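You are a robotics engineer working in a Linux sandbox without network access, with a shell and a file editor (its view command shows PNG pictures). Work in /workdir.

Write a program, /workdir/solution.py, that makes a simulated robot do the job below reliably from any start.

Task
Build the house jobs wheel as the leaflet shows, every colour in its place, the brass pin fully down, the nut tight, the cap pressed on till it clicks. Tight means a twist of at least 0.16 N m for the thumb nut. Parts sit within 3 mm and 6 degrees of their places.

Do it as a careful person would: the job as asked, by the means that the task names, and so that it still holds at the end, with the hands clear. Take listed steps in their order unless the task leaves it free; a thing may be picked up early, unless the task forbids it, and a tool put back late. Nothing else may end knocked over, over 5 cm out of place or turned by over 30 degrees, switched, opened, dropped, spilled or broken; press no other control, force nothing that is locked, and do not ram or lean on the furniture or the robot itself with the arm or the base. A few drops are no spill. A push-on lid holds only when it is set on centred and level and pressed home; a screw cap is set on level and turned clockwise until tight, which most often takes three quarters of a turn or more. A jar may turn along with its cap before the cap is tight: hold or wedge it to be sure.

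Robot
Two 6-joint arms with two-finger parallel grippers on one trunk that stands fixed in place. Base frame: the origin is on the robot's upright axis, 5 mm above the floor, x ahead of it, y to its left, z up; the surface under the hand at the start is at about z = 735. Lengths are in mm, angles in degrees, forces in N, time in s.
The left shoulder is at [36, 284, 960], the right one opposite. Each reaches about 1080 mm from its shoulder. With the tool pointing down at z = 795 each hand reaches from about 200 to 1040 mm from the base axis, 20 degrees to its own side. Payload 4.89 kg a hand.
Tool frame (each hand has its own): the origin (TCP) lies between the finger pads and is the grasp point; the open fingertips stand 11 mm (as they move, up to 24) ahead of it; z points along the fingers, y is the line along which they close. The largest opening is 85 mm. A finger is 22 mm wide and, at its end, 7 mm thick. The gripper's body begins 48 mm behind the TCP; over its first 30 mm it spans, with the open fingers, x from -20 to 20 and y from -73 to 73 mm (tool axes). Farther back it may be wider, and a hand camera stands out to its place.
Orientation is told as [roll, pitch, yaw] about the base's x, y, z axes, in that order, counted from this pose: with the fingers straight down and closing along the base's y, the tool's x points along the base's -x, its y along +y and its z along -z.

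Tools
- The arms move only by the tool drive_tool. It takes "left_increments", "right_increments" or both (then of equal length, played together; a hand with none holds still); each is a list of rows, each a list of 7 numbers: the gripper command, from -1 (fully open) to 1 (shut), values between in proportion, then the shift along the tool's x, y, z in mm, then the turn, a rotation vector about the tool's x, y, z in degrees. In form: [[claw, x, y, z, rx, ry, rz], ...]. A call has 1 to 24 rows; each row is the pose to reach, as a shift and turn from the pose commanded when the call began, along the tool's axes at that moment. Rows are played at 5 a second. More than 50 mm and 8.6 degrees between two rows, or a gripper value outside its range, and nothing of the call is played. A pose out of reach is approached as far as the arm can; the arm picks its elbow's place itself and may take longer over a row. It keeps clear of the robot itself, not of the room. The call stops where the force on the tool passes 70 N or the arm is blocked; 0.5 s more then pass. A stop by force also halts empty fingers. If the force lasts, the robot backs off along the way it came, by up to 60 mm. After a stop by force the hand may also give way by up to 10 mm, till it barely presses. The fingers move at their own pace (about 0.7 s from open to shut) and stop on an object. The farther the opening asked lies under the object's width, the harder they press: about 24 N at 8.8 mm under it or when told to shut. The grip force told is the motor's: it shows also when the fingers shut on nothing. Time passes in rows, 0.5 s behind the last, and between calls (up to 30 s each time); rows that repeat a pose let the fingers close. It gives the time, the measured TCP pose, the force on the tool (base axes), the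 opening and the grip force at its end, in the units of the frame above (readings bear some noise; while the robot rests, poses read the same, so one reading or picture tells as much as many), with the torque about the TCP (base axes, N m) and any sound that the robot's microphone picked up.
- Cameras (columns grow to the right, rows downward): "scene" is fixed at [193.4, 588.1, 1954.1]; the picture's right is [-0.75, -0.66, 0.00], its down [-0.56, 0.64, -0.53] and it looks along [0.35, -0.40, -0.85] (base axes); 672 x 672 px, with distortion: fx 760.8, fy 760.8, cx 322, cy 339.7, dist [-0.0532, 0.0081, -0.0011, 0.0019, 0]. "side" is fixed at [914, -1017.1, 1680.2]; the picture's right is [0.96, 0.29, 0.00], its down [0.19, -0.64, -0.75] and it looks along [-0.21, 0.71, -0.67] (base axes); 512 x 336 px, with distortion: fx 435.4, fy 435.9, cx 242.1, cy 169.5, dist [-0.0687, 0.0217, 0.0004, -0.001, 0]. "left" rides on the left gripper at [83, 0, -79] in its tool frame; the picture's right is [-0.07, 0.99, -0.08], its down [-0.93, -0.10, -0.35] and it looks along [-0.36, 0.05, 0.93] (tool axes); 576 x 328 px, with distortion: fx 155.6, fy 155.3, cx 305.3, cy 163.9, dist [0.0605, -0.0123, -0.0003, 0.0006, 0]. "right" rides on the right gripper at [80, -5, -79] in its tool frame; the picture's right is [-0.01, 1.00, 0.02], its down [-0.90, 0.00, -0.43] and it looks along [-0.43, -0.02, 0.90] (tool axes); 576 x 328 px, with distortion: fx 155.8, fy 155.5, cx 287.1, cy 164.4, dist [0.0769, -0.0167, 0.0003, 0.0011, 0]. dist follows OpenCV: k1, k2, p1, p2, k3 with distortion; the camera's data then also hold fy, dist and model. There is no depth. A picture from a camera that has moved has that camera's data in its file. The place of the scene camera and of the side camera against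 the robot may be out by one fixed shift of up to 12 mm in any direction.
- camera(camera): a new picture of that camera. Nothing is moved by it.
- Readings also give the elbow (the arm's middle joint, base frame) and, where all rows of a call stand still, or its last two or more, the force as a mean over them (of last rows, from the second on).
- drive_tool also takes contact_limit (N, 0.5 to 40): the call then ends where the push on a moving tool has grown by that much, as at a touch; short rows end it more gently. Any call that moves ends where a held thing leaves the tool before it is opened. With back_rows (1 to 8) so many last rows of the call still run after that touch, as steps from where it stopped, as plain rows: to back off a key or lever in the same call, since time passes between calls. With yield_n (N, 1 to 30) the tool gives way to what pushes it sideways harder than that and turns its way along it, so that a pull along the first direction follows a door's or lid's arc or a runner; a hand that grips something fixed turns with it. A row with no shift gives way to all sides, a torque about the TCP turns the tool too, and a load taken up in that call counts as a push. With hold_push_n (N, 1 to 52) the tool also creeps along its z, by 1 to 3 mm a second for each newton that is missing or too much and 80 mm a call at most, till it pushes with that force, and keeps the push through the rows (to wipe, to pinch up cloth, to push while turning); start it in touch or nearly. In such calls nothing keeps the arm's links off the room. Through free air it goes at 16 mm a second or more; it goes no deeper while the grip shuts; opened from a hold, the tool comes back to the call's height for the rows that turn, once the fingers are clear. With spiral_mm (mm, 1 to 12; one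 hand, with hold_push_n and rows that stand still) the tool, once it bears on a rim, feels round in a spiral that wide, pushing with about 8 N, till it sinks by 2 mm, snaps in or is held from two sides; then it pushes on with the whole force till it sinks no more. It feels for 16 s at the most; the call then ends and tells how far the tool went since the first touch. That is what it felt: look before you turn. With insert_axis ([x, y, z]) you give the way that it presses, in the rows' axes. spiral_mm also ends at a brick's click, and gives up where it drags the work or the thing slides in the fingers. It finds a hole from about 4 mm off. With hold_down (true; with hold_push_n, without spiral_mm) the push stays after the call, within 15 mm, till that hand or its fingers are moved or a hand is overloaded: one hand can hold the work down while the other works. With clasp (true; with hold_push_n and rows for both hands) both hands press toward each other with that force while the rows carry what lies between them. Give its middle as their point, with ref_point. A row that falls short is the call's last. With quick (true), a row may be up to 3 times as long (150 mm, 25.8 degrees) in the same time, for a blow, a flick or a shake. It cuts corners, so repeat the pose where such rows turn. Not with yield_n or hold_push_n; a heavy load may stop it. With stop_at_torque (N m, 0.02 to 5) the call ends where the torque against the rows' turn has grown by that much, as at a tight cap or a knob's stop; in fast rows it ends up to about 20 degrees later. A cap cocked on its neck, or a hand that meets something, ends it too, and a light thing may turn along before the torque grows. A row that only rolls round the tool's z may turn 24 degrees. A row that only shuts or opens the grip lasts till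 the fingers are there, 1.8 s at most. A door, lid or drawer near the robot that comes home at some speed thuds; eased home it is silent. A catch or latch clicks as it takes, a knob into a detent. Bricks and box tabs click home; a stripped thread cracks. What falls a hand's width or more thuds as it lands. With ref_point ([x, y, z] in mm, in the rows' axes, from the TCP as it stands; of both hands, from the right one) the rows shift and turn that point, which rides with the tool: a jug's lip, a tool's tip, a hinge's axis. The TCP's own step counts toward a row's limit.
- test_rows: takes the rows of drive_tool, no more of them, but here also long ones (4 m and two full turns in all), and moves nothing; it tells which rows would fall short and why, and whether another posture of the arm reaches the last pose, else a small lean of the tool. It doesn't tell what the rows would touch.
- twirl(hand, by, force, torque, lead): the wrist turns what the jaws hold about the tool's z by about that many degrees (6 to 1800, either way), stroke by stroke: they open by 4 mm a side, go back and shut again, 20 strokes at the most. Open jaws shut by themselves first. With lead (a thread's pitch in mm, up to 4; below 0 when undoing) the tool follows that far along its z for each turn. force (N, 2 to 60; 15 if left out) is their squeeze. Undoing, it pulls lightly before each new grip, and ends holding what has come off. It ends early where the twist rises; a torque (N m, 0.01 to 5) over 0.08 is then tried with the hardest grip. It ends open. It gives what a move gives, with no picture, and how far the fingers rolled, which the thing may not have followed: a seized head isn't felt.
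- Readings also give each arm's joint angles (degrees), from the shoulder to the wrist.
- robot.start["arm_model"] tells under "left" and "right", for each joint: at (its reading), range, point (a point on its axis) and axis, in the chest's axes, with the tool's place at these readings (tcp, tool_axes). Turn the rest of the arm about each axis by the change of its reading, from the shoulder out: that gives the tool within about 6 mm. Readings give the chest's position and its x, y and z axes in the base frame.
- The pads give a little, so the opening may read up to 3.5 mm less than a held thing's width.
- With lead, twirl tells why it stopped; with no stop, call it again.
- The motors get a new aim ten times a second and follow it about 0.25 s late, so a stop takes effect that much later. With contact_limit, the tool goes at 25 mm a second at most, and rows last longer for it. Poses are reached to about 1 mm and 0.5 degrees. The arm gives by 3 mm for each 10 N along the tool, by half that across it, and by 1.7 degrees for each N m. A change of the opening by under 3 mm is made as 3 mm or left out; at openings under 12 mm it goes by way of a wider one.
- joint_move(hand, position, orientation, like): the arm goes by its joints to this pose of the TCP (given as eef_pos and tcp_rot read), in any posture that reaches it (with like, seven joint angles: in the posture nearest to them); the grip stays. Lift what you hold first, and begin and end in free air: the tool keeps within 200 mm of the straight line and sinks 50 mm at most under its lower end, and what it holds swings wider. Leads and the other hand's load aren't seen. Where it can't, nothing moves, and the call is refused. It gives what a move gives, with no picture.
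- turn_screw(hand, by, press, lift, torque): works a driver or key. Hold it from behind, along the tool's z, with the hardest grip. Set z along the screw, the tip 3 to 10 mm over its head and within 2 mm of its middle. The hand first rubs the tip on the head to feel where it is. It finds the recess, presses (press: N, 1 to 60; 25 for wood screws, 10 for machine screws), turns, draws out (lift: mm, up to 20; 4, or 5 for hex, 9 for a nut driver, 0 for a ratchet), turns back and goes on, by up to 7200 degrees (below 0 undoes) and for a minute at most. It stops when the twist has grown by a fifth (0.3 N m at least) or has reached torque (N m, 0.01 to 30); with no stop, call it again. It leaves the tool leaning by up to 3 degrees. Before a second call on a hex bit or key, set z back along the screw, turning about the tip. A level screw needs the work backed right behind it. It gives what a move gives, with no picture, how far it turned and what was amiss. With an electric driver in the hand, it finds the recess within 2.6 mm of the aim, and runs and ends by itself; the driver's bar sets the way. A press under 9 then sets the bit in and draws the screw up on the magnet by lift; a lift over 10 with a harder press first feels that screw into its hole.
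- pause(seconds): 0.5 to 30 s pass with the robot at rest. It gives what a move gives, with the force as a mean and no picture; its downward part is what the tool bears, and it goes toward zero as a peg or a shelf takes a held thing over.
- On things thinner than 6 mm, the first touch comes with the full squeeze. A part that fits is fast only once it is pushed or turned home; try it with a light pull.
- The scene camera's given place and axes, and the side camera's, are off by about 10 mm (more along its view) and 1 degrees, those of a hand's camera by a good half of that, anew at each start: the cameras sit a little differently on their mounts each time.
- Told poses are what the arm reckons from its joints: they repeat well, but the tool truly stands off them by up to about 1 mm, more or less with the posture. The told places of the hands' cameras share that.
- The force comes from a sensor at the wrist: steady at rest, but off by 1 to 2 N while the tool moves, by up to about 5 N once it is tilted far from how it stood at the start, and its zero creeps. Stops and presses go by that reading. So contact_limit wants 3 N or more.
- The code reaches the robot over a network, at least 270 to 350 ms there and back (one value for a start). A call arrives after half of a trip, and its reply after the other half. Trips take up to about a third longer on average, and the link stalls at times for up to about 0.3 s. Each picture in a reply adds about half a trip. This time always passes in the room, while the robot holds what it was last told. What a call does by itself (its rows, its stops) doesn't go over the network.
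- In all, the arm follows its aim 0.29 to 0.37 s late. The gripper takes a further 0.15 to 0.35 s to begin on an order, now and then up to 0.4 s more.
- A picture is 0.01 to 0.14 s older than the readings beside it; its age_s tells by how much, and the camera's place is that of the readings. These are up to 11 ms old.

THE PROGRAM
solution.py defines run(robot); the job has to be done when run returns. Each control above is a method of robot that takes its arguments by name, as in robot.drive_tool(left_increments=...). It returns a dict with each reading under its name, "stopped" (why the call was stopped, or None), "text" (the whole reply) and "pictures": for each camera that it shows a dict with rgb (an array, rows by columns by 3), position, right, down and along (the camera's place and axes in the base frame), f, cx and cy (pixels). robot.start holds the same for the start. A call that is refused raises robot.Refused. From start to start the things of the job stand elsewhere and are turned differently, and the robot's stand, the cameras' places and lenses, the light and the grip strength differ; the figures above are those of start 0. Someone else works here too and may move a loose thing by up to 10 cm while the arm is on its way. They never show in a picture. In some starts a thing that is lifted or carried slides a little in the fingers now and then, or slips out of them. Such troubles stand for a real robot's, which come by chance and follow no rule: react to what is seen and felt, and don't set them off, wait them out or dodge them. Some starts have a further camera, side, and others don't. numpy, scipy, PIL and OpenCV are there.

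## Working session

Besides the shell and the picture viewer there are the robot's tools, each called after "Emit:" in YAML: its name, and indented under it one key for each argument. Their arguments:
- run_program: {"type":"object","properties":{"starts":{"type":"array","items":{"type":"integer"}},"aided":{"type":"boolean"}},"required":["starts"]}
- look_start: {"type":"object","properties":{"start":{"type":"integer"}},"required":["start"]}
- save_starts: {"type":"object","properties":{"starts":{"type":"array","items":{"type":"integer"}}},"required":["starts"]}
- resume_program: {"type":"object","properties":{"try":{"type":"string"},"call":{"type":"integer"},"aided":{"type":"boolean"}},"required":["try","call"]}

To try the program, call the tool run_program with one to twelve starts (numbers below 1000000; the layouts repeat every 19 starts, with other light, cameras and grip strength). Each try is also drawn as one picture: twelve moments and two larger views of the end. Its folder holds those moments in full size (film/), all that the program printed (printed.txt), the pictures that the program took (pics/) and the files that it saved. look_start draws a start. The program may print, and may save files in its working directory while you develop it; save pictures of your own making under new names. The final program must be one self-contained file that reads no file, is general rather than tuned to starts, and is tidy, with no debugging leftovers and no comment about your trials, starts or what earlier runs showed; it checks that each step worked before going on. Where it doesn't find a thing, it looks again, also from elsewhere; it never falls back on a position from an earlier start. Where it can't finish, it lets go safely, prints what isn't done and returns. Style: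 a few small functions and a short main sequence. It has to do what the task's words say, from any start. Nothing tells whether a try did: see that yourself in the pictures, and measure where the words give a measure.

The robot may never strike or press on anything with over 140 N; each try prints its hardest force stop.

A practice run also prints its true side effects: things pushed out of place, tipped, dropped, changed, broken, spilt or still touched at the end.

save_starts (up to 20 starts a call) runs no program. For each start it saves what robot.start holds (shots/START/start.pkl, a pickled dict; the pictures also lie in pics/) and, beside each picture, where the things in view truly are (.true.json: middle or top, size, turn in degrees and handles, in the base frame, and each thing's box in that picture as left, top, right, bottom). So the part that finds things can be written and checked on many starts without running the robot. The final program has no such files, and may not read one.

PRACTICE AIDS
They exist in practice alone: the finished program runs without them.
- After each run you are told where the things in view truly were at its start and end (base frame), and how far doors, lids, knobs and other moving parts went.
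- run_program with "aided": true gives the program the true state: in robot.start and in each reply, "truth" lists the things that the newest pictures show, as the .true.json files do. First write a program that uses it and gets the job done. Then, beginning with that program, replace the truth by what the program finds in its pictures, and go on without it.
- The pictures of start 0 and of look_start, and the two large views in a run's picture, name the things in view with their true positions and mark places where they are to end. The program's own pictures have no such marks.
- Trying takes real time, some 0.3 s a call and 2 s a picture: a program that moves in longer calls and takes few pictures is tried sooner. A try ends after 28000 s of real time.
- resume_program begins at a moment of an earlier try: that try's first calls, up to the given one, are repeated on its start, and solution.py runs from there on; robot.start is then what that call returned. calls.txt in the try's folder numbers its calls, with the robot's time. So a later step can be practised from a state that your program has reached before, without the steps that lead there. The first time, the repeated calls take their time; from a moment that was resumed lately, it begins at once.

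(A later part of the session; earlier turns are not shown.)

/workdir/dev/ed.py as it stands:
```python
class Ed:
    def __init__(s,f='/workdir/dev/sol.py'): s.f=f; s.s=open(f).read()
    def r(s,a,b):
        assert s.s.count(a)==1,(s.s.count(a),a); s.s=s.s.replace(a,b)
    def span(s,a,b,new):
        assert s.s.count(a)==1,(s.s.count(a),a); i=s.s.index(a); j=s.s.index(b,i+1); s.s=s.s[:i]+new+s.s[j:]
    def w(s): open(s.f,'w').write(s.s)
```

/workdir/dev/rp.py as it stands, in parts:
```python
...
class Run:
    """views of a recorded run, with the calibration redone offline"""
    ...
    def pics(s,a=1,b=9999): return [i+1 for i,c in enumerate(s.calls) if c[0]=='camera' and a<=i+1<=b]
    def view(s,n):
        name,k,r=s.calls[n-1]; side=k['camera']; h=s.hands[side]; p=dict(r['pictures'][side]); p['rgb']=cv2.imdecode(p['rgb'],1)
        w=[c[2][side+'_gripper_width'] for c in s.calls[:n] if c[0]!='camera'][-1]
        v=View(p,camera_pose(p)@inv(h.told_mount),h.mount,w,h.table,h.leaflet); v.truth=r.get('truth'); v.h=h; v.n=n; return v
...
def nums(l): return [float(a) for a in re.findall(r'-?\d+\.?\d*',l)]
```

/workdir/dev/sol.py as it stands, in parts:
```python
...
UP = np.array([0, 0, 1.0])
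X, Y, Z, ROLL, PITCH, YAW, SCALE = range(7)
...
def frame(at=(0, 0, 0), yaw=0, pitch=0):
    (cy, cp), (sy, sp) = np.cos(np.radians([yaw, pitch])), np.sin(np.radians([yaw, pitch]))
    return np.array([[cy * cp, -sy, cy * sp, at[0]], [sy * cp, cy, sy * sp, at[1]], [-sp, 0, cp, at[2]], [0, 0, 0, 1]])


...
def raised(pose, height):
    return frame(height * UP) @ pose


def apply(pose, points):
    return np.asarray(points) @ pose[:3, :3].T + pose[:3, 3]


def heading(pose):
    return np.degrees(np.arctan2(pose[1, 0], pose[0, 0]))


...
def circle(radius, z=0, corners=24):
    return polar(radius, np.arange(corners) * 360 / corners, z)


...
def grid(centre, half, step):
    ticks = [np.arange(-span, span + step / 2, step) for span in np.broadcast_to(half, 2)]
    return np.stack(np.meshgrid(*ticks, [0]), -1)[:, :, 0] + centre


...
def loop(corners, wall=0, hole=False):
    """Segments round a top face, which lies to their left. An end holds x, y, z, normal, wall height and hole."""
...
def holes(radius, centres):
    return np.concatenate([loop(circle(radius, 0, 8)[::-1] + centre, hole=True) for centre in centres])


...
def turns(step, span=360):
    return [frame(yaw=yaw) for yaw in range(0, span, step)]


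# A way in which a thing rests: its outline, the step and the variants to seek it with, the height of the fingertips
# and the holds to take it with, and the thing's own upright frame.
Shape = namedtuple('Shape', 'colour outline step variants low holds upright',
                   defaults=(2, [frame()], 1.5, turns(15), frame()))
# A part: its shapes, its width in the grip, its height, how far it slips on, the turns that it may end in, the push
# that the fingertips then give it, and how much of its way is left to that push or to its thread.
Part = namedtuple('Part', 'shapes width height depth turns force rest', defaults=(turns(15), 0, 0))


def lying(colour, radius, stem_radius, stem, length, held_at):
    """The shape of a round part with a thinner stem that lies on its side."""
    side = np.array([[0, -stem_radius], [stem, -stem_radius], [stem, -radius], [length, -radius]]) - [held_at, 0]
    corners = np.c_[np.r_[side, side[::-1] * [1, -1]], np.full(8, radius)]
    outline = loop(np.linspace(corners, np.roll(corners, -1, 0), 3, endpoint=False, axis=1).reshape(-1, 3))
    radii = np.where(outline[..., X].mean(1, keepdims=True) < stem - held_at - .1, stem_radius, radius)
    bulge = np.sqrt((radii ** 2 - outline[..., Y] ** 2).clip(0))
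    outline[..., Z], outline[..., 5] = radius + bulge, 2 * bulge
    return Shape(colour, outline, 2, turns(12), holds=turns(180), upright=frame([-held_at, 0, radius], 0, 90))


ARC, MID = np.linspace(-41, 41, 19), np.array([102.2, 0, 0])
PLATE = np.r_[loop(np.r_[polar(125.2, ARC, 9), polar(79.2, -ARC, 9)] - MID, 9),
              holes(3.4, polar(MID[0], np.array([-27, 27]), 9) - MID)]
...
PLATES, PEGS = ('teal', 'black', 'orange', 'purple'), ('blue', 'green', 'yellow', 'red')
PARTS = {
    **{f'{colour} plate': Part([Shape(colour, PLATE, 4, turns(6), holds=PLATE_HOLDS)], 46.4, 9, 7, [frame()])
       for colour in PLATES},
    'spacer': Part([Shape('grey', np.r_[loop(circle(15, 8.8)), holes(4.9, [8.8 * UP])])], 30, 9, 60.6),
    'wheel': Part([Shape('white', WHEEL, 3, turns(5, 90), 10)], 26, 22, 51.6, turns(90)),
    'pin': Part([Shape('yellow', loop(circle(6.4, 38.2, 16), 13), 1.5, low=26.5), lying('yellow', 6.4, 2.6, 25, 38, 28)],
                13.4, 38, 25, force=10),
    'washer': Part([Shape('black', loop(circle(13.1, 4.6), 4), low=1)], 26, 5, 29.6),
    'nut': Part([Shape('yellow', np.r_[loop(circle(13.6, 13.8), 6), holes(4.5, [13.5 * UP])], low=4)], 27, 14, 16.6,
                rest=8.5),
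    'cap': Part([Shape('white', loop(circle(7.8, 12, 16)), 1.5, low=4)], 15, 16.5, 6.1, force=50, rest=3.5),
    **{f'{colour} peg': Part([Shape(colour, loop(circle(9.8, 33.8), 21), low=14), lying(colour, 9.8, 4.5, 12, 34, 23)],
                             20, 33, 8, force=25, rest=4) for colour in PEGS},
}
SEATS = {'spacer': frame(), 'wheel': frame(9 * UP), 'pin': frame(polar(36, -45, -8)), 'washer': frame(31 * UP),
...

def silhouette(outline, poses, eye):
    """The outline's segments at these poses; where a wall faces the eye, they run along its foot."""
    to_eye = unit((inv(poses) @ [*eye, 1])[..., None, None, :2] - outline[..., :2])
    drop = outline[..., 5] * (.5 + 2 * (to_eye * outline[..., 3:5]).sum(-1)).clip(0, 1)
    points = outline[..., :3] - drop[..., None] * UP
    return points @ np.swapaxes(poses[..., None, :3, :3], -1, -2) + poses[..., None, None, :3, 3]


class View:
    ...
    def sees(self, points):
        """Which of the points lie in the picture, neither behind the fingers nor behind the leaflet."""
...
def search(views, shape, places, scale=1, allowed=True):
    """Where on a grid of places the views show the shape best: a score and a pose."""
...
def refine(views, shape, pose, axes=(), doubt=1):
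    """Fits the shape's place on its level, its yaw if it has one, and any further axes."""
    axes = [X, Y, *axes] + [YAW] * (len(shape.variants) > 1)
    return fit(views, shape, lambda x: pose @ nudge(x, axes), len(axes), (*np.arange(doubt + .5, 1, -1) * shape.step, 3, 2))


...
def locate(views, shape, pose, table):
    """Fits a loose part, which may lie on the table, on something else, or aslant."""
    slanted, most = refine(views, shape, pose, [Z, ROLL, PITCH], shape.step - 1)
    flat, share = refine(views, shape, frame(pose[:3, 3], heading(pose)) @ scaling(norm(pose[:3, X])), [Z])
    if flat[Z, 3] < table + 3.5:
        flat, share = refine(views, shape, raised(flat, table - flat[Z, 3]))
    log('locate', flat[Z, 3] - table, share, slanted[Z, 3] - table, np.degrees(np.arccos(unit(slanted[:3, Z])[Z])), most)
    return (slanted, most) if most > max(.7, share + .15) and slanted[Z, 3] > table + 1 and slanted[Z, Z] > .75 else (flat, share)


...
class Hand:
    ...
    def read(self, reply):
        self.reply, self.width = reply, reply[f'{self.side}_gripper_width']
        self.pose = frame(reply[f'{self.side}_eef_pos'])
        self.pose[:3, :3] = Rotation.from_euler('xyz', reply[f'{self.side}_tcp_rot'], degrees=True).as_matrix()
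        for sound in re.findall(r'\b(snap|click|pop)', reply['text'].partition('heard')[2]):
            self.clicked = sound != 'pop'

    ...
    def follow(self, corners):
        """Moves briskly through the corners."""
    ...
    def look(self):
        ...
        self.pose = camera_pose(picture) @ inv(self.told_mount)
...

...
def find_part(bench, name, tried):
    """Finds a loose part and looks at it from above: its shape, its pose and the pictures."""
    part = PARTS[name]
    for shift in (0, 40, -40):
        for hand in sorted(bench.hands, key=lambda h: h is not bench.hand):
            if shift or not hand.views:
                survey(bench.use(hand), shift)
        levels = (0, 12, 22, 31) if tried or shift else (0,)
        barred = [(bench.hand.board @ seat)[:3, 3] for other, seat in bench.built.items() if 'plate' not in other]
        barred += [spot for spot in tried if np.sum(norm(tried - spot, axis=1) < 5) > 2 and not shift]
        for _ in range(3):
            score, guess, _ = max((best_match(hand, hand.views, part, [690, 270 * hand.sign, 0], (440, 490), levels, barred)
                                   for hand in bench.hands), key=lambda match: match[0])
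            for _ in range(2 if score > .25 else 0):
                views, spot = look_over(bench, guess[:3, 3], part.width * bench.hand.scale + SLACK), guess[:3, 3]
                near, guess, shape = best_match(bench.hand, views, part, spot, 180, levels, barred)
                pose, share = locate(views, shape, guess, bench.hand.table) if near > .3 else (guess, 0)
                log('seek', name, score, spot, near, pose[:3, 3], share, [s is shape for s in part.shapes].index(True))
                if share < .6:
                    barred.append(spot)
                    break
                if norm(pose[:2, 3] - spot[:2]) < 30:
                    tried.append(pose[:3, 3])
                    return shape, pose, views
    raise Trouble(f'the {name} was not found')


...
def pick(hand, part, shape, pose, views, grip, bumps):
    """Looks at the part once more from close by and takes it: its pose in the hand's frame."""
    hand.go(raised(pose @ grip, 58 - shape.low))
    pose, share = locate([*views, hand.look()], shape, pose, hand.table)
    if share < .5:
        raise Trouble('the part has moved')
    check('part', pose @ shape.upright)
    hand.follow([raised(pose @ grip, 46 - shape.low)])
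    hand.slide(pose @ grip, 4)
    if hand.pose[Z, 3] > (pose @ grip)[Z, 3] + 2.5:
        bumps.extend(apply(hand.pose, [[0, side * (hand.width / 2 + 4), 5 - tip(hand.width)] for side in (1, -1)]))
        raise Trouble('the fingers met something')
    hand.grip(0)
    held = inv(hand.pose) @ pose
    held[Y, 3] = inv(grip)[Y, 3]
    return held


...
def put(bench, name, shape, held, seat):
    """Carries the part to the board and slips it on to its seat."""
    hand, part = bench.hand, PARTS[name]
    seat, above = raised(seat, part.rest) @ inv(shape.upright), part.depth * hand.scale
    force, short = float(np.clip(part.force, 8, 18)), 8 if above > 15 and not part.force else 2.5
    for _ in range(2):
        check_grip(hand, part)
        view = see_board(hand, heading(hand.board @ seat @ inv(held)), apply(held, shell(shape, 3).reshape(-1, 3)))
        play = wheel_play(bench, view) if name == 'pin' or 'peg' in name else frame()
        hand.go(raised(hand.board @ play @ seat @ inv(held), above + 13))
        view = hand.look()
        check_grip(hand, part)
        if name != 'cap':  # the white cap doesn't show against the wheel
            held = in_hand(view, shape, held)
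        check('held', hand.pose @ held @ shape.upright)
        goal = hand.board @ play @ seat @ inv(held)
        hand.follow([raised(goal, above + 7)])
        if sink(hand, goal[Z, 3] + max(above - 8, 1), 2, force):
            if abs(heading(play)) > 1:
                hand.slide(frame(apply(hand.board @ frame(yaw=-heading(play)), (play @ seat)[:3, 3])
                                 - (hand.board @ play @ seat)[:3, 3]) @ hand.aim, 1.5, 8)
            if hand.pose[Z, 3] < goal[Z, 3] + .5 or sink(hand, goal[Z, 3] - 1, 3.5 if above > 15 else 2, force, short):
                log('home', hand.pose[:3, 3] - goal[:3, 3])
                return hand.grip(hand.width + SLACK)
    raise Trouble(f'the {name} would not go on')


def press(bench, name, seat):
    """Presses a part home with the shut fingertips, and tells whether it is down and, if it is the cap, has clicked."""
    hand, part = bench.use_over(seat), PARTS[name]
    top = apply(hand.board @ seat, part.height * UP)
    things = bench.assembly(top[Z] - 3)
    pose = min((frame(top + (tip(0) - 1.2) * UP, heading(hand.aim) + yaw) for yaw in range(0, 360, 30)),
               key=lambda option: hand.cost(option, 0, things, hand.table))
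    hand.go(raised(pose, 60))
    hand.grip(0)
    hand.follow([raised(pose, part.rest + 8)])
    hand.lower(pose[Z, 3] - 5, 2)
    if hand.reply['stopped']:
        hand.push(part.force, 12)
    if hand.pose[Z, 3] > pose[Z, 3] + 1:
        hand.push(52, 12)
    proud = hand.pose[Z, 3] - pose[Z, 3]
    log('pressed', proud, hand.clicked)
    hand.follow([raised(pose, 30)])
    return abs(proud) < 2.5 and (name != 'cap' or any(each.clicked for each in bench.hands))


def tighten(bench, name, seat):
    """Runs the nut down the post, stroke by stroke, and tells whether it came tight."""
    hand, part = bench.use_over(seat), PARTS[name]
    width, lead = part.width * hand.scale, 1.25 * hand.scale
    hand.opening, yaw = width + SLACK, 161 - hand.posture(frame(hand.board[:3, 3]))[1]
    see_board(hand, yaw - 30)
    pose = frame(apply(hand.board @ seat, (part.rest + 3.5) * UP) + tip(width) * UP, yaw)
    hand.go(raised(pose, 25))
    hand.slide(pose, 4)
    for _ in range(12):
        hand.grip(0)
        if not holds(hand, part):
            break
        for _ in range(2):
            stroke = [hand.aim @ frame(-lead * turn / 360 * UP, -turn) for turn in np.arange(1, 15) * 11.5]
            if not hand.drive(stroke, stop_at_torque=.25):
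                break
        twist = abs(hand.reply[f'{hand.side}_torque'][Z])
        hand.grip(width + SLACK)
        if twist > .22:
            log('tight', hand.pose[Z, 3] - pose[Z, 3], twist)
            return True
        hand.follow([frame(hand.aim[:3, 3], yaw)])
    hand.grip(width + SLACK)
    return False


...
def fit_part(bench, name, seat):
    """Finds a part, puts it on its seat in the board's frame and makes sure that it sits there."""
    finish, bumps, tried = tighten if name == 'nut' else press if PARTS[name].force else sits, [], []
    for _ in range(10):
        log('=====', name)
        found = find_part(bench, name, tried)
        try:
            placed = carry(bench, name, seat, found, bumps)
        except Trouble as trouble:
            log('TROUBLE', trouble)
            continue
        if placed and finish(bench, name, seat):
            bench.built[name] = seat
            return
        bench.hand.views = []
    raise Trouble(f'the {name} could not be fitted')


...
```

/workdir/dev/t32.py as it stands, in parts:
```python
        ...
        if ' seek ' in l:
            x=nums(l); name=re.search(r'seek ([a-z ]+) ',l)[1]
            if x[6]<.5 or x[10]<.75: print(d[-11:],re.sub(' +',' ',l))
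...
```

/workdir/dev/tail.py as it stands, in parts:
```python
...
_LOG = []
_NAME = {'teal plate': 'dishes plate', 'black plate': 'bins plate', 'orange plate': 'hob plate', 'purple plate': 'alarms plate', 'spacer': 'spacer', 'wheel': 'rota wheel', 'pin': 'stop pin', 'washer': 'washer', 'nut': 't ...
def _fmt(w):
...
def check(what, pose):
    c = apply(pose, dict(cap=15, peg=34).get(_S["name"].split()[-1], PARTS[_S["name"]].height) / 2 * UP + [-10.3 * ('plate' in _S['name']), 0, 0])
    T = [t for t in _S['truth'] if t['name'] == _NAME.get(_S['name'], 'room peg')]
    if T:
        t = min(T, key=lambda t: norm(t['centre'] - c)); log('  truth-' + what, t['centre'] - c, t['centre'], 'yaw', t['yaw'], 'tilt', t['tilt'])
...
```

View /workdir/v/a.png

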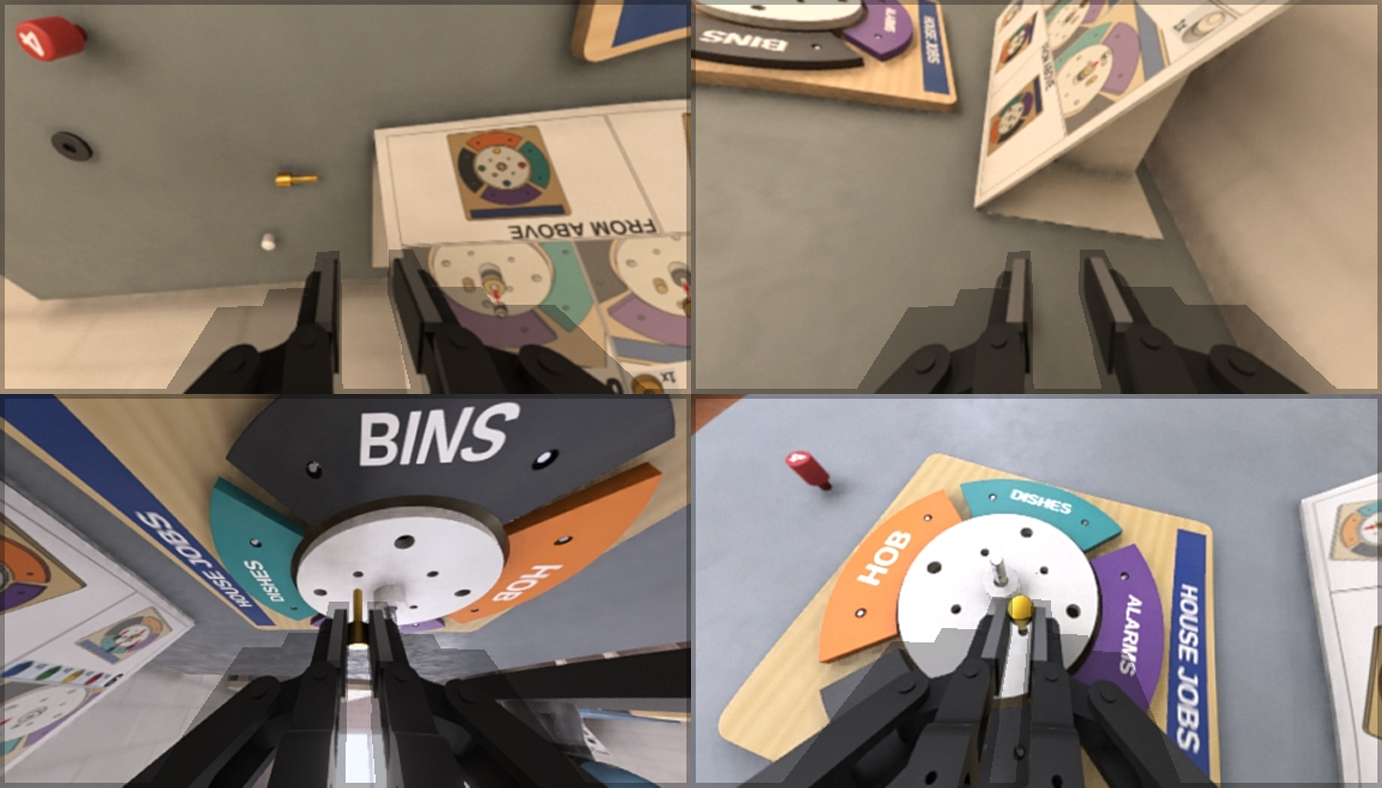

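```bash
cd /workdir/dev; cp sol.py sol_old.py; cat > e56.py <<'E'
from ed import Ed
e=Ed()
e.span('''def silhouette(''','''    return points @ np.swapaxes''','''def silhouette(outline, poses, eye):
    """The outline's segments at these poses, shifted up or down their walls to where the eye sees them end."""
    to_eye = (inv(poses) @ [*eye, 1])[..., None, None, :3] - outline[..., :3]
    facing, wall = (to_eye[..., :2] * outline[..., 3:5]).sum(-1), outline[..., 5]
    steep = (.5 + 2 * facing / (norm(to_eye[..., :2], axis=-1) + 1e-9)).clip(0, 1)
    rounded = -np.tan(np.arctan2(facing, abs(to_eye[..., Z])) / 2)
    points = outline[..., :3] - (wall * np.where(wall < 0, rounded, steep))[..., None] * UP
''')
e.span('''# A way in which a thing rests''','''ARC, MID''','''# A way in which a thing rests: its outline, the step and the variants to seek it with, the height of the fingertips
# and the holds to take it with, how far short of its seat it is let go, and the thing's own upright frame.
Shape = namedtuple('Shape', 'colour outline step variants low holds rest upright',
                   defaults=(2, [frame()], 1.5, turns(15), 0, frame()))
# A part: its shapes, its width in the grip, its height, how far it slips on, the turns that it may end in, and the
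# push that the fingertips then give it.
Part = namedtuple('Part', 'shapes width height depth turns force', defaults=(turns(15), 0))


def lying(colour, radius, stem_radius, stem, length, held_at, rest):
    """The shape of a round part with a thinner stem that lies on its side. A rounded wall holds minus its radius."""
    side = np.array([[0, -stem_radius], [stem, -stem_radius], [stem, -radius], [length, -radius]]) - [held_at, 0]
    corners = np.c_[np.r_[side, side[::-1] * [1, -1]], np.full(8, radius)]
    outline = loop(np.linspace(corners, np.roll(corners, -1, 0), 3, endpoint=False, axis=1).reshape(-1, 3))
    radii = np.where(outline[..., X].mean(1, keepdims=True) < stem - held_at - .1, stem_radius, radius)
    bulge, flanks = np.sqrt((radii ** 2 - outline[..., Y] ** 2).clip(0)), outline[:, 0, Y] == outline[:, 1, Y]
    outline[..., Z], outline[..., 5] = radius + bulge, 2 * bulge
    outline[flanks, :, 3:6] = np.stack([0 * bulge, np.sign(outline[..., Y]), -abs(outline[..., Y])], -1)[flanks]
    return Shape(colour, outline, 2, turns(12), 1.5, turns(180), rest, frame([-held_at, 0, radius], 0, 90))


''')
e.span("    'pin': Part(","}\nSEATS",'''    'pin': Part([Shape('yellow', loop(circle(6.4, 38.2, 16), 13), 1.5, low=26.5),
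                 lying('yellow', 6.4, 2.6, 25, 38, 30, 10)], 13.4, 38, 25, force=10),
    'washer': Part([Shape('black', loop(circle(13.1, 4.6), 4), low=1)], 26, 5, 29.6),
    'nut': Part([Shape('yellow', np.r_[loop(circle(13.6, 13.8), 6), holes(4.5, [13.5 * UP])], low=4, rest=8.5)],
                27, 14, 25.1),
    'cap': Part([Shape('white', loop(circle(7.8, 12, 16)), 1.5, low=4, rest=3.5)], 15, 16.5, 9.6, force=50),
    **{f'{colour} peg': Part([Shape(colour, loop(circle(9.8, 33.8), 21), low=14, rest=4),
                              lying(colour, 9.8, 4.5, 12, 34, 23, 4)], 20, 33, 12, force=25) for colour in PEGS},
''')
e.r("raised(seat, part.rest) @ inv(shape.upright), part.depth * hand.scale","raised(seat, shape.rest) @ inv(shape.upright), (part.depth - shape.rest) * hand.scale")
e.r("force, short = float(np.clip(part.force, 8, 18)), 8 if above > 15 and not part.force else 2.5","force, short = float(np.clip(part.force, 8, 18)), 8 if above > 15 and not part.force else 2.5")
e.r("hand.follow([raised(pose, part.rest + 8)])","hand.follow([raised(pose, part.shapes[-1].rest + 8)])")
e.r("(part.rest + 3.5) * UP","(part.shapes[0].rest + 3.5) * UP")
e.r("slanted, most = refine(views, shape, pose, [Z, ROLL, PITCH], shape.step - 1)","slanted, most = refine(views, shape, pose, [Z, PITCH] + [ROLL] * round(shape.upright[Z, Z]), shape.step - 1)")
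e.r('''    pose, share = locate([*views, hand.look()], shape, pose, hand.table)
''','''    close = hand.look()
    in_sight = close.sees(apply(pose, shape.outline[:, 0, :3])).mean() > .3
    pose, share = locate([*views, close] if in_sight else views, shape, pose, hand.table)
''')
e.r('''        for _ in range(3):
            score, guess, _''','''        for _ in range(6):
            score, guess, _''')
e.w()
E
python3 e56.py; cat > t53.py <<'E'
from rp import *
import sol_old as old
seen=0
for d in sorted(glob.glob('/workdir/runs/020*'))+['/workdir/runs/019_start65','/workdir/runs/016_start72']:
    r=Run(d.split('/')[-1]); c=0
    for l in r.log:
        if ' seek ' in l and l.endswith(' 1') and nums(l)[10]>.6 and (c:=c+1)<4:
            x=nums(l); name=re.search(r'seek ([a-z ]+) ',l)[1]; vs=[r.view(n) for n in r.pics(1,int(x[0]))[-2:]]; h=vs[0].h; out=[]
            t=min([t for t in vs[1].truth if t['name'] in('room peg','stop pin')],key=lambda t:norm(np.subtract(t['centre'],x[7:10])))
            for m in (old,sol):
                for v in vs: v.__class__=m.View
                sh=m.PARTS[name].shapes[1]; s,g=m.search(vs,sh,grid([x[7],x[8],h.table],40,2),h.scale); p,share=m.locate(vs,sh,g,h.table)
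                e=inv(frame(yaw=heading(p)))[:3,:3]@(apply(p@sh.upright,(19 if name=='pin' else 17)*UP)-t['centre'])
                out.append('%.2f %.2f %s yaw %.1f'%(s,share,e.round(1),(heading(p)-t['yaw']-90+180)%360-180))
            print(d[-7:],name,*out,sep=' | ',flush=True)
E
OMP_NUM_THREADS=1 timeout 570 python3 t53.py
```

```text
start57 | pin | 0.70 0.88 [ 0.6 -0.1 -0.6] yaw 0.5 | 0.70 0.88 [ 0.6 -0.1 -0.6] yaw 0.5
start57 | pin | 0.74 0.92 [-1.1  0.  -0.6] yaw -1.1 | 0.72 0.92 [-1.1  0.1 -0.6] yaw -1.0
start57 | pin | 0.68 0.88 [-0.8  0.1 -0.6] yaw -0.9 | 0.74 0.88 [-0.8  0.2 -0.6] yaw -0.9
start59 | pin | 0.76 0.96 [ 0.9 -0.4 -0.8] yaw 0.4 | 0.76 0.96 [ 0.9 -0.4 -0.8] yaw 0.5
start59 | pin | 0.69 0.92 [ 0.5 -0.2 -0.8] yaw -1.4 | 0.66 0.92 [ 0.5 -0.2 -0.8] yaw -1.0
start59 | pin | 0.65 0.88 [ 0.9 -0.2 -0.8] yaw 0.1 | 0.68 0.88 [ 0.9 -0.2 -0.8] yaw 0.0
start60 | pin | 0.54 0.79 [ 0.1 -1.7  2.3] yaw -178.8 | 0.56 0.88 [ 0.3  1.  -1.4] yaw -180.0
start60 | pin | 0.55 0.96 [-0.2  0.1  0.1] yaw 179.7 | 0.57 0.83 [-0.2  1.  -1.4] yaw -178.8
start62 | pin | 0.73 0.92 [-0.2 -0.3 -1.2] yaw 0.1 | 0.69 0.92 [-0.2 -0.2 -1.2] yaw 0.4
start62 | pin | 0.77 0.92 [ 0.3  0.3 -0.2] yaw -0.1 | 0.75 0.92 [ 0.3  0.3 -0.2] yaw -0.1
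start62 | pin | 0.77 0.96 [ 0.4 -0.  -1.2] yaw 0.7 | 0.77 0.96 [ 0.3 -0.  -1.2] yaw 0.4
start65 | pin | 0.67 0.88 [ 1.6  0.3 -0.9] yaw -179.2 | 0.66 0.88 [ 1.5  0.2 -0.9] yaw -178.9
start65 | pin | 0.81 0.96 [ 0.2 -0.1 -0.9] yaw 180.0 | 0.81 0.96 [ 0.1 -0.1 -0.9] yaw 179.8
start65 | pin | 0.80 0.96 [-0.3  0.4 -0.9] yaw 179.5 | 0.81 0.96 [-0.3  0.4 -0.9] yaw 179.6
start66 | blue peg | 0.65 0.88 [ 0.7 -0.7 -0.1] yaw -1.5 | 0.66 0.88 [ 0.7 -0.8 -0.1] yaw -1.8
start66 | blue peg | 0.70 0.88 [ 1.  -0.2 -0.1] yaw 0.0 | 0.71 0.88 [ 0.9 -0.2 -0.1] yaw -0.1
start66 | blue peg | 0.70 0.75 [-0.2  0.7 -0.4] yaw 0.0 | 0.70 0.79 [-0.2  0.7 -0.4] yaw 0.1
start65 | green peg | 0.72 0.83 [-0.   0.1 -1.5] yaw 0.3 | 0.72 0.83 [-0.   0.2 -1.5] yaw 0.5
start65 | green peg | 0.72 0.79 [ 0.   0.1 -1.5] yaw 0.4 | 0.73 0.79 [-0.   0.2 -1.5] yaw 0.5
start72 | blue peg | 0.44 0.82 [ 0.1 -0.5 -1.1] yaw -0.5 | 0.44 0.82 [ 0.1 -0.5 -1.1] yaw -0.6
start72 | blue peg | 0.64 0.92 [ 0.1 -0.4 -1.1] yaw -0.7 | 0.65 0.92 [ 0.1 -0.4 -1.1] yaw -0.6
start72 | red peg | 0.73 0.88 [ 0.5  0.  -1.1] yaw -179.7 | 0.75 0.92 [ 0.5 -0.1 -1.1] yaw -179.6
```

```bash
cd /workdir/dev; sed 's/for _ in range(10):/for _ in range(5):/' sol.py | cat - tail.py lie_test.py > ../solution.py; python3 -c "import ast;ast.parse(open('../solution.py').read())"
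```

```text
(no output)
```

Emit:
run_program:
  starts: [57,59,60,62,65]
  aided: true

```text
start 57: the program ran to its end; ended at 1581 s after 760 calls; force stops 0; side effects: none; picture: runs/021_start57/film.png
truly, at the start (base frame, mm): jobs board middle [678.0, 77.0, 770.0], turned -93.0 degrees; dishes plate middle [443.0, 299.0, 739.0], turned -14.0 degrees; bins plate middle [707.0, 303.0, 739.0], turned 90.0 degrees; hob plate middle [606.0, 319.0, 739.0], turned -57.0 degrees; alarms plate middle [846.0, 365.0, 739.0], turned 82.0 degrees; spacer middle [799.0, -405.0, 739.0], turned -133.0 degrees; rota wheel middle [731.0, -204.0, 745.0], turned -67.0 degrees; washer middle [412.0, -228.0, 737.0], turned -10.0 degrees; room peg middle [738.0, -440.0, 751.0], turned 155.0 degrees; room peg middle [808.0, -320.0, 751.0], turned 13.0 degrees; room peg middle [512.0, -233.0, 751.0], turned -98.0 degrees; room peg middle [472.0, -53.0, 751.0], turned 7.0 degrees; stop pin middle [751.0, -341.0, 753.0], turned -9.0 degrees; thumb nut middle [570.0, -451.0, 741.0], turned -104.0 degrees; end cap middle [917.0, -342.0, 742.0], turned 11.0 degrees; peg holder middle [602.0, -276.0, 743.0], turned -74.0 degrees
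truly, at the end (base frame, mm): jobs board middle [678.0, 77.0, 770.0], turned -93.0 degrees; dishes plate middle [751.0, 74.0, 752.0], turned -93.0 degrees; bins plate middle [659.0, -9.0, 752.0], turned 177.0 degrees; hob plate middle [577.0, 81.0, 752.0], turned 87.0 degrees; alarms plate middle [668.0, 164.0, 752.0], turned -3.0 degrees; spacer middle [664.0, 78.0, 752.0], turned -88.0 degrees; rota wheel middle [664.0, 77.0, 767.0], turned -4.0 degrees; washer middle [664.0, 77.0, 780.0], turned -3.0 degrees; room peg middle [717.0, 74.0, 769.0], turned -93.0 degrees; room peg middle [661.0, 24.0, 769.0], turned 70.0 degrees; room peg middle [611.0, 80.0, 769.0], turned -73.0 degrees; room peg middle [667.0, 130.0, 769.0], turned 20.0 degrees; stop pin middle [686.0, 52.0, 758.0], turned 106.0 degrees; thumb nut middle [664.0, 77.0, 789.0], turned -150.0 degrees; end cap middle [664.0, 77.0, 804.0], turned 39.0 degrees; peg holder middle [602.0, -276.0, 743.0], turned -74.0 degrees
real 1638 clock 1580.5 troubles 1 drops 0 spirals 1 snap 1

start 59: the program ran to its end; ended at 1292 s after 619 calls; force stops 0; side effects: none; picture: runs/021_start59/film.png
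truly, at the start (base frame, mm): jobs board middle [685.0, -27.0, 779.0], turned -77.0 degrees; dishes plate middle [734.0, 252.0, 747.0], turned -84.0 degrees; bins plate middle [622.0, 220.0, 747.0], turned -92.0 degrees; hob plate middle [838.0, 328.0, 747.0], turned -97.0 degrees; alarms plate middle [449.0, 108.0, 747.0], turned -167.0 degrees; spacer middle [899.0, -393.0, 747.0], turned -82.0 degrees; rota wheel middle [772.0, -303.0, 753.0], turned -80.0 degrees; washer middle [682.0, -474.0, 745.0], turned -169.0 degrees; room peg middle [417.0, -285.0, 759.0], turned 11.0 degrees; room peg middle [415.0, -97.0, 759.0], turned 173.0 degrees; room peg middle [811.0, -412.0, 759.0], turned 17.0 degrees; room peg middle [767.0, -465.0, 759.0], turned 161.0 degrees; stop pin middle [644.0, -368.0, 761.0], turned -29.0 degrees; thumb nut middle [450.0, -153.0, 750.0], turned 129.0 degrees; end cap middle [633.0, -278.0, 750.0], turned -48.0 degrees; peg holder middle [529.0, -354.0, 751.0], turned -89.0 degrees
truly, at the end (base frame, mm): jobs board middle [685.0, -26.0, 779.0], turned -77.0 degrees; dishes plate middle [757.0, -10.0, 761.0], turned -77.0 degrees; bins plate middle [690.0, -116.0, 761.0], turned -167.0 degrees; hob plate middle [584.0, -49.0, 761.0], turned 103.0 degrees; alarms plate middle [651.0, 57.0, 761.0], turned 13.0 degrees; spacer middle [671.0, -29.0, 761.0], turned -54.0 degrees; rota wheel middle [671.0, -29.0, 776.0], turned -79.0 degrees; washer middle [671.0, -29.0, 789.0], turned -129.0 degrees; room peg middle [725.0, -19.0, 778.0], turned 36.0 degrees; room peg middle [471.0, -68.0, 759.0], turned 61.0 degrees; room peg middle [618.0, -39.0, 778.0], turned 59.0 degrees; room peg middle [661.0, 25.0, 778.0], turned -126.0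 degrees; stop pin middle [701.0, -48.0, 767.0], turned 82.0 degrees; thumb nut middle [671.0, -29.0, 799.0], turned 109.0 degrees; end cap middle [671.0, -29.0, 814.0], turned -36.0 degrees; peg holder middle [529.0, -354.0, 751.0], turned -89.0 degrees
Not done: green peg (the green peg was not found).
real 1535 clock 1291.3 troubles 0 drops 0 spirals 0 snap 1

start 60: the program ran to its end; ended at 1505 s after 712 calls; force stops 0; side effects: none; picture: runs/021_start60/film.png
truly, at the start (base frame, mm): jobs board middle [690.0, 123.0, 767.0], turned -74.0 degrees; alarms plate middle [835.0, 411.0, 735.0], turned -97.0 degrees; bins plate middle [632.0, 398.0, 735.0], turned 77.0 degrees; hob plate middle [743.0, 392.0, 735.0], turned 93.0 degrees; dishes plate middle [481.0, 497.0, 735.0], turned -178.0 degrees; spacer middle [514.0, -135.0, 735.0], turned -180.0 degrees; rota wheel middle [790.0, -108.0, 741.0], turned -78.0 degrees; washer middle [911.0, -335.0, 733.0], turned 25.0 degrees; room peg middle [783.0, -270.0, 747.0], turned 171.0 degrees; room peg middle [552.0, -340.0, 747.0], turned 45.0 degrees; room peg middle [662.0, -67.0, 747.0], turned -106.0 degrees; room peg middle [835.0, -275.0, 747.0], turned -66.0 degrees; stop pin middle [949.0, -161.0, 749.0], turned 3.0 degrees; thumb nut middle [668.0, -380.0, 737.0], turned -15.0 degrees; end cap middle [1034.0, -201.0, 738.0], turned 43.0 degrees; peg holder middle [619.0, -211.0, 739.0], turned -82.0 degrees
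truly, at the end (base frame, mm): jobs board middle [691.0, 123.0, 767.0], turned -74.0 degrees; alarms plate middle [764.0, 144.0, 748.0], turned -74.0 degrees; bins plate middle [701.0, 31.0, 748.0], turned -164.0 degrees; hob plate middle [589.0, 95.0, 748.0], turned 106.0 degrees; dishes plate middle [652.0, 206.0, 748.0], turned 16.0 degrees; spacer middle [677.0, 120.0, 748.0], turned -153.0 degrees; rota wheel middle [677.0, 120.0, 764.0], turned -75.0 degrees; washer middle [677.0, 119.0, 777.0], turned 50.0 degrees; room peg middle [730.0, 133.0, 766.0], turned -40.0 degrees; room peg middle [691.0, 66.0, 766.0], turned 98.0 degrees; room peg middle [624.0, 106.0, 766.0], turned -93.0 degrees; room peg middle [663.0, 173.0, 766.0], turned -5.0 degrees; stop pin middle [707.0, 101.0, 755.0], turned 111.0 degrees; thumb nut middle [676.0, 119.0, 787.0], turned -52.0 degrees; end cap middle [676.0, 119.0, 802.0], turned 72.0 degrees; peg holder middle [619.0, -211.0, 739.0], turned -82.0 degrees
real 1552 clock 1505.0 troubles 0 drops 0 spirals 0 snap 1

start 62: the program ran to its end; ended at 1425 s after 691 calls; force stops 0; side effects: none; picture: runs/021_start62/film.png
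truly, at the start (base frame, mm): jobs board middle [655.0, 72.0, 772.0], turned -95.0 degrees; alarms plate middle [881.0, 325.0, 737.0], turned 6.0 degrees; bins plate middle [425.0, 413.0, 737.0], turned 53.0 degrees; hob plate middle [608.0, 355.0, 737.0], turned -86.0 degrees; dishes plate middle [693.0, 332.0, 737.0], turned -101.0 degrees; spacer middle [437.0, -363.0, 737.0], turned -22.0 degrees; rota wheel middle [739.0, -193.0, 744.0], turned -81.0 degrees; washer middle [690.0, -411.0, 735.0], turned 50.0 degrees; room peg middle [412.0, -184.0, 750.0], turned -46.0 degrees; room peg middle [726.0, -361.0, 750.0], turned -30.0 degrees; room peg middle [501.0, -296.0, 750.0], turned -102.0 degrees; room peg middle [608.0, -181.0, 750.0], turned 170.0 degrees; stop pin middle [530.0, -225.0, 752.0], turned -91.0 degrees; thumb nut middle [658.0, -309.0, 740.0], turned 75.0 degrees; end cap middle [935.0, -218.0, 740.0], turned 28.0 degrees; peg holder middle [562.0, -235.0, 742.0], turned -91.0 degrees
truly, at the end (base frame, mm): jobs board middle [654.0, 72.0, 772.0], turned -95.0 degrees; alarms plate middle [736.0, 66.0, 752.0], turned -94.0 degrees; bins plate middle [631.0, -24.0, 752.0], turned 176.0 degrees; hob plate middle [542.0, 80.0, 752.0], turned 85.0 degrees; dishes plate middle [645.0, 170.0, 752.0], turned -5.0 degrees; spacer middle [639.0, 74.0, 752.0], turned 20.0 degrees; rota wheel middle [639.0, 74.0, 768.0], turned -94.0 degrees; washer middle [638.0, 74.0, 783.0], turned 92.0 degrees; room peg middle [698.0, 69.0, 771.0], turned 20.0 degrees; room peg middle [635.0, 15.0, 771.0], turned 39.0 degrees; room peg middle [580.0, 78.0, 771.0], turned -62.0 degrees; room peg middle [643.0, 133.0, 771.0], turned -135.0 degrees; stop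 pin middle [663.0, 44.0, 759.0], turned -50.0 degrees; thumb nut middle [638.0, 73.0, 793.0], turned -123.0 degrees; end cap middle [638.0, 73.0, 810.0], turned -37.0 degrees; peg holder middle [562.0, -235.0, 742.0], turned -91.0 degrees
real 1442 clock 1424.5 troubles 0 drops 0 spirals 0 snap 1

start 65: the program ran to its end; ended at 1490 s after 691 calls; force stops 0; side effects: none; picture: runs/021_start65/film.png
truly, at the start (base frame, mm): jobs board middle [807.0, 54.0, 779.0], turned -90.0 degrees; alarms plate middle [992.0, 337.0, 747.0], turned -91.0 degrees; bins plate middle [899.0, 279.0, 747.0], turned -76.0 degrees; hob plate middle [742.0, 348.0, 747.0], turned -66.0 degrees; dishes plate middle [588.0, 300.0, 747.0], turned 22.0 degrees; spacer middle [1032.0, -382.0, 747.0], turned -100.0 degrees; rota wheel middle [878.0, -231.0, 753.0], turned -83.0 degrees; washer middle [858.0, -435.0, 745.0], turned -50.0 degrees; room peg middle [714.0, -395.0, 759.0], turned -143.0 degrees; room peg middle [656.0, -357.0, 759.0], turned 23.0 degrees; room peg middle [795.0, -128.0, 759.0], turned -90.0 degrees; room peg middle [586.0, 112.0, 759.0], turned -50.0 degrees; stop pin middle [939.0, -378.0, 761.0], turned 176.0 degrees; thumb nut middle [817.0, -348.0, 750.0], turned 113.0 degrees; end cap middle [787.0, -457.0, 750.0], turned -143.0 degrees; peg holder middle [714.0, -241.0, 752.0], turned -90.0 degrees
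truly, at the end (base frame, mm): jobs board middle [808.0, 54.0, 779.0], turned -90.0 degrees; alarms plate middle [881.0, 55.0, 761.0], turned -89.0 degrees; bins plate middle [793.0, -33.0, 761.0], turned -180.0 degrees; hob plate middle [706.0, 54.0, 761.0], turned 90.0 degrees; dishes plate middle [793.0, 142.0, 761.0], turned 0.0 degrees; spacer middle [794.0, 55.0, 761.0], turned -68.0 degrees; rota wheel middle [793.0, 55.0, 776.0], turned -90.0 degrees; washer middle [793.0, 55.0, 788.0], turned 0.0 degrees; room peg middle [847.0, 55.0, 778.0], turned -30.0 degrees; room peg middle [794.0, 2.0, 777.0], turned 93.0 degrees; room peg middle [741.0, 55.0, 778.0], turned -75.0 degrees; room peg middle [793.0, 108.0, 777.0], turned -78.0 degrees; stop pin middle [818.0, 30.0, 767.0], turned -62.0 degrees; thumb nut middle [793.0, 54.0, 798.0], turned 143.0 degrees; end cap middle [793.0, 54.0, 813.0], turned -113.0 degrees
real 1495 clock 1489.8 troubles 0 drops 0 spirals 1 snap 1
```

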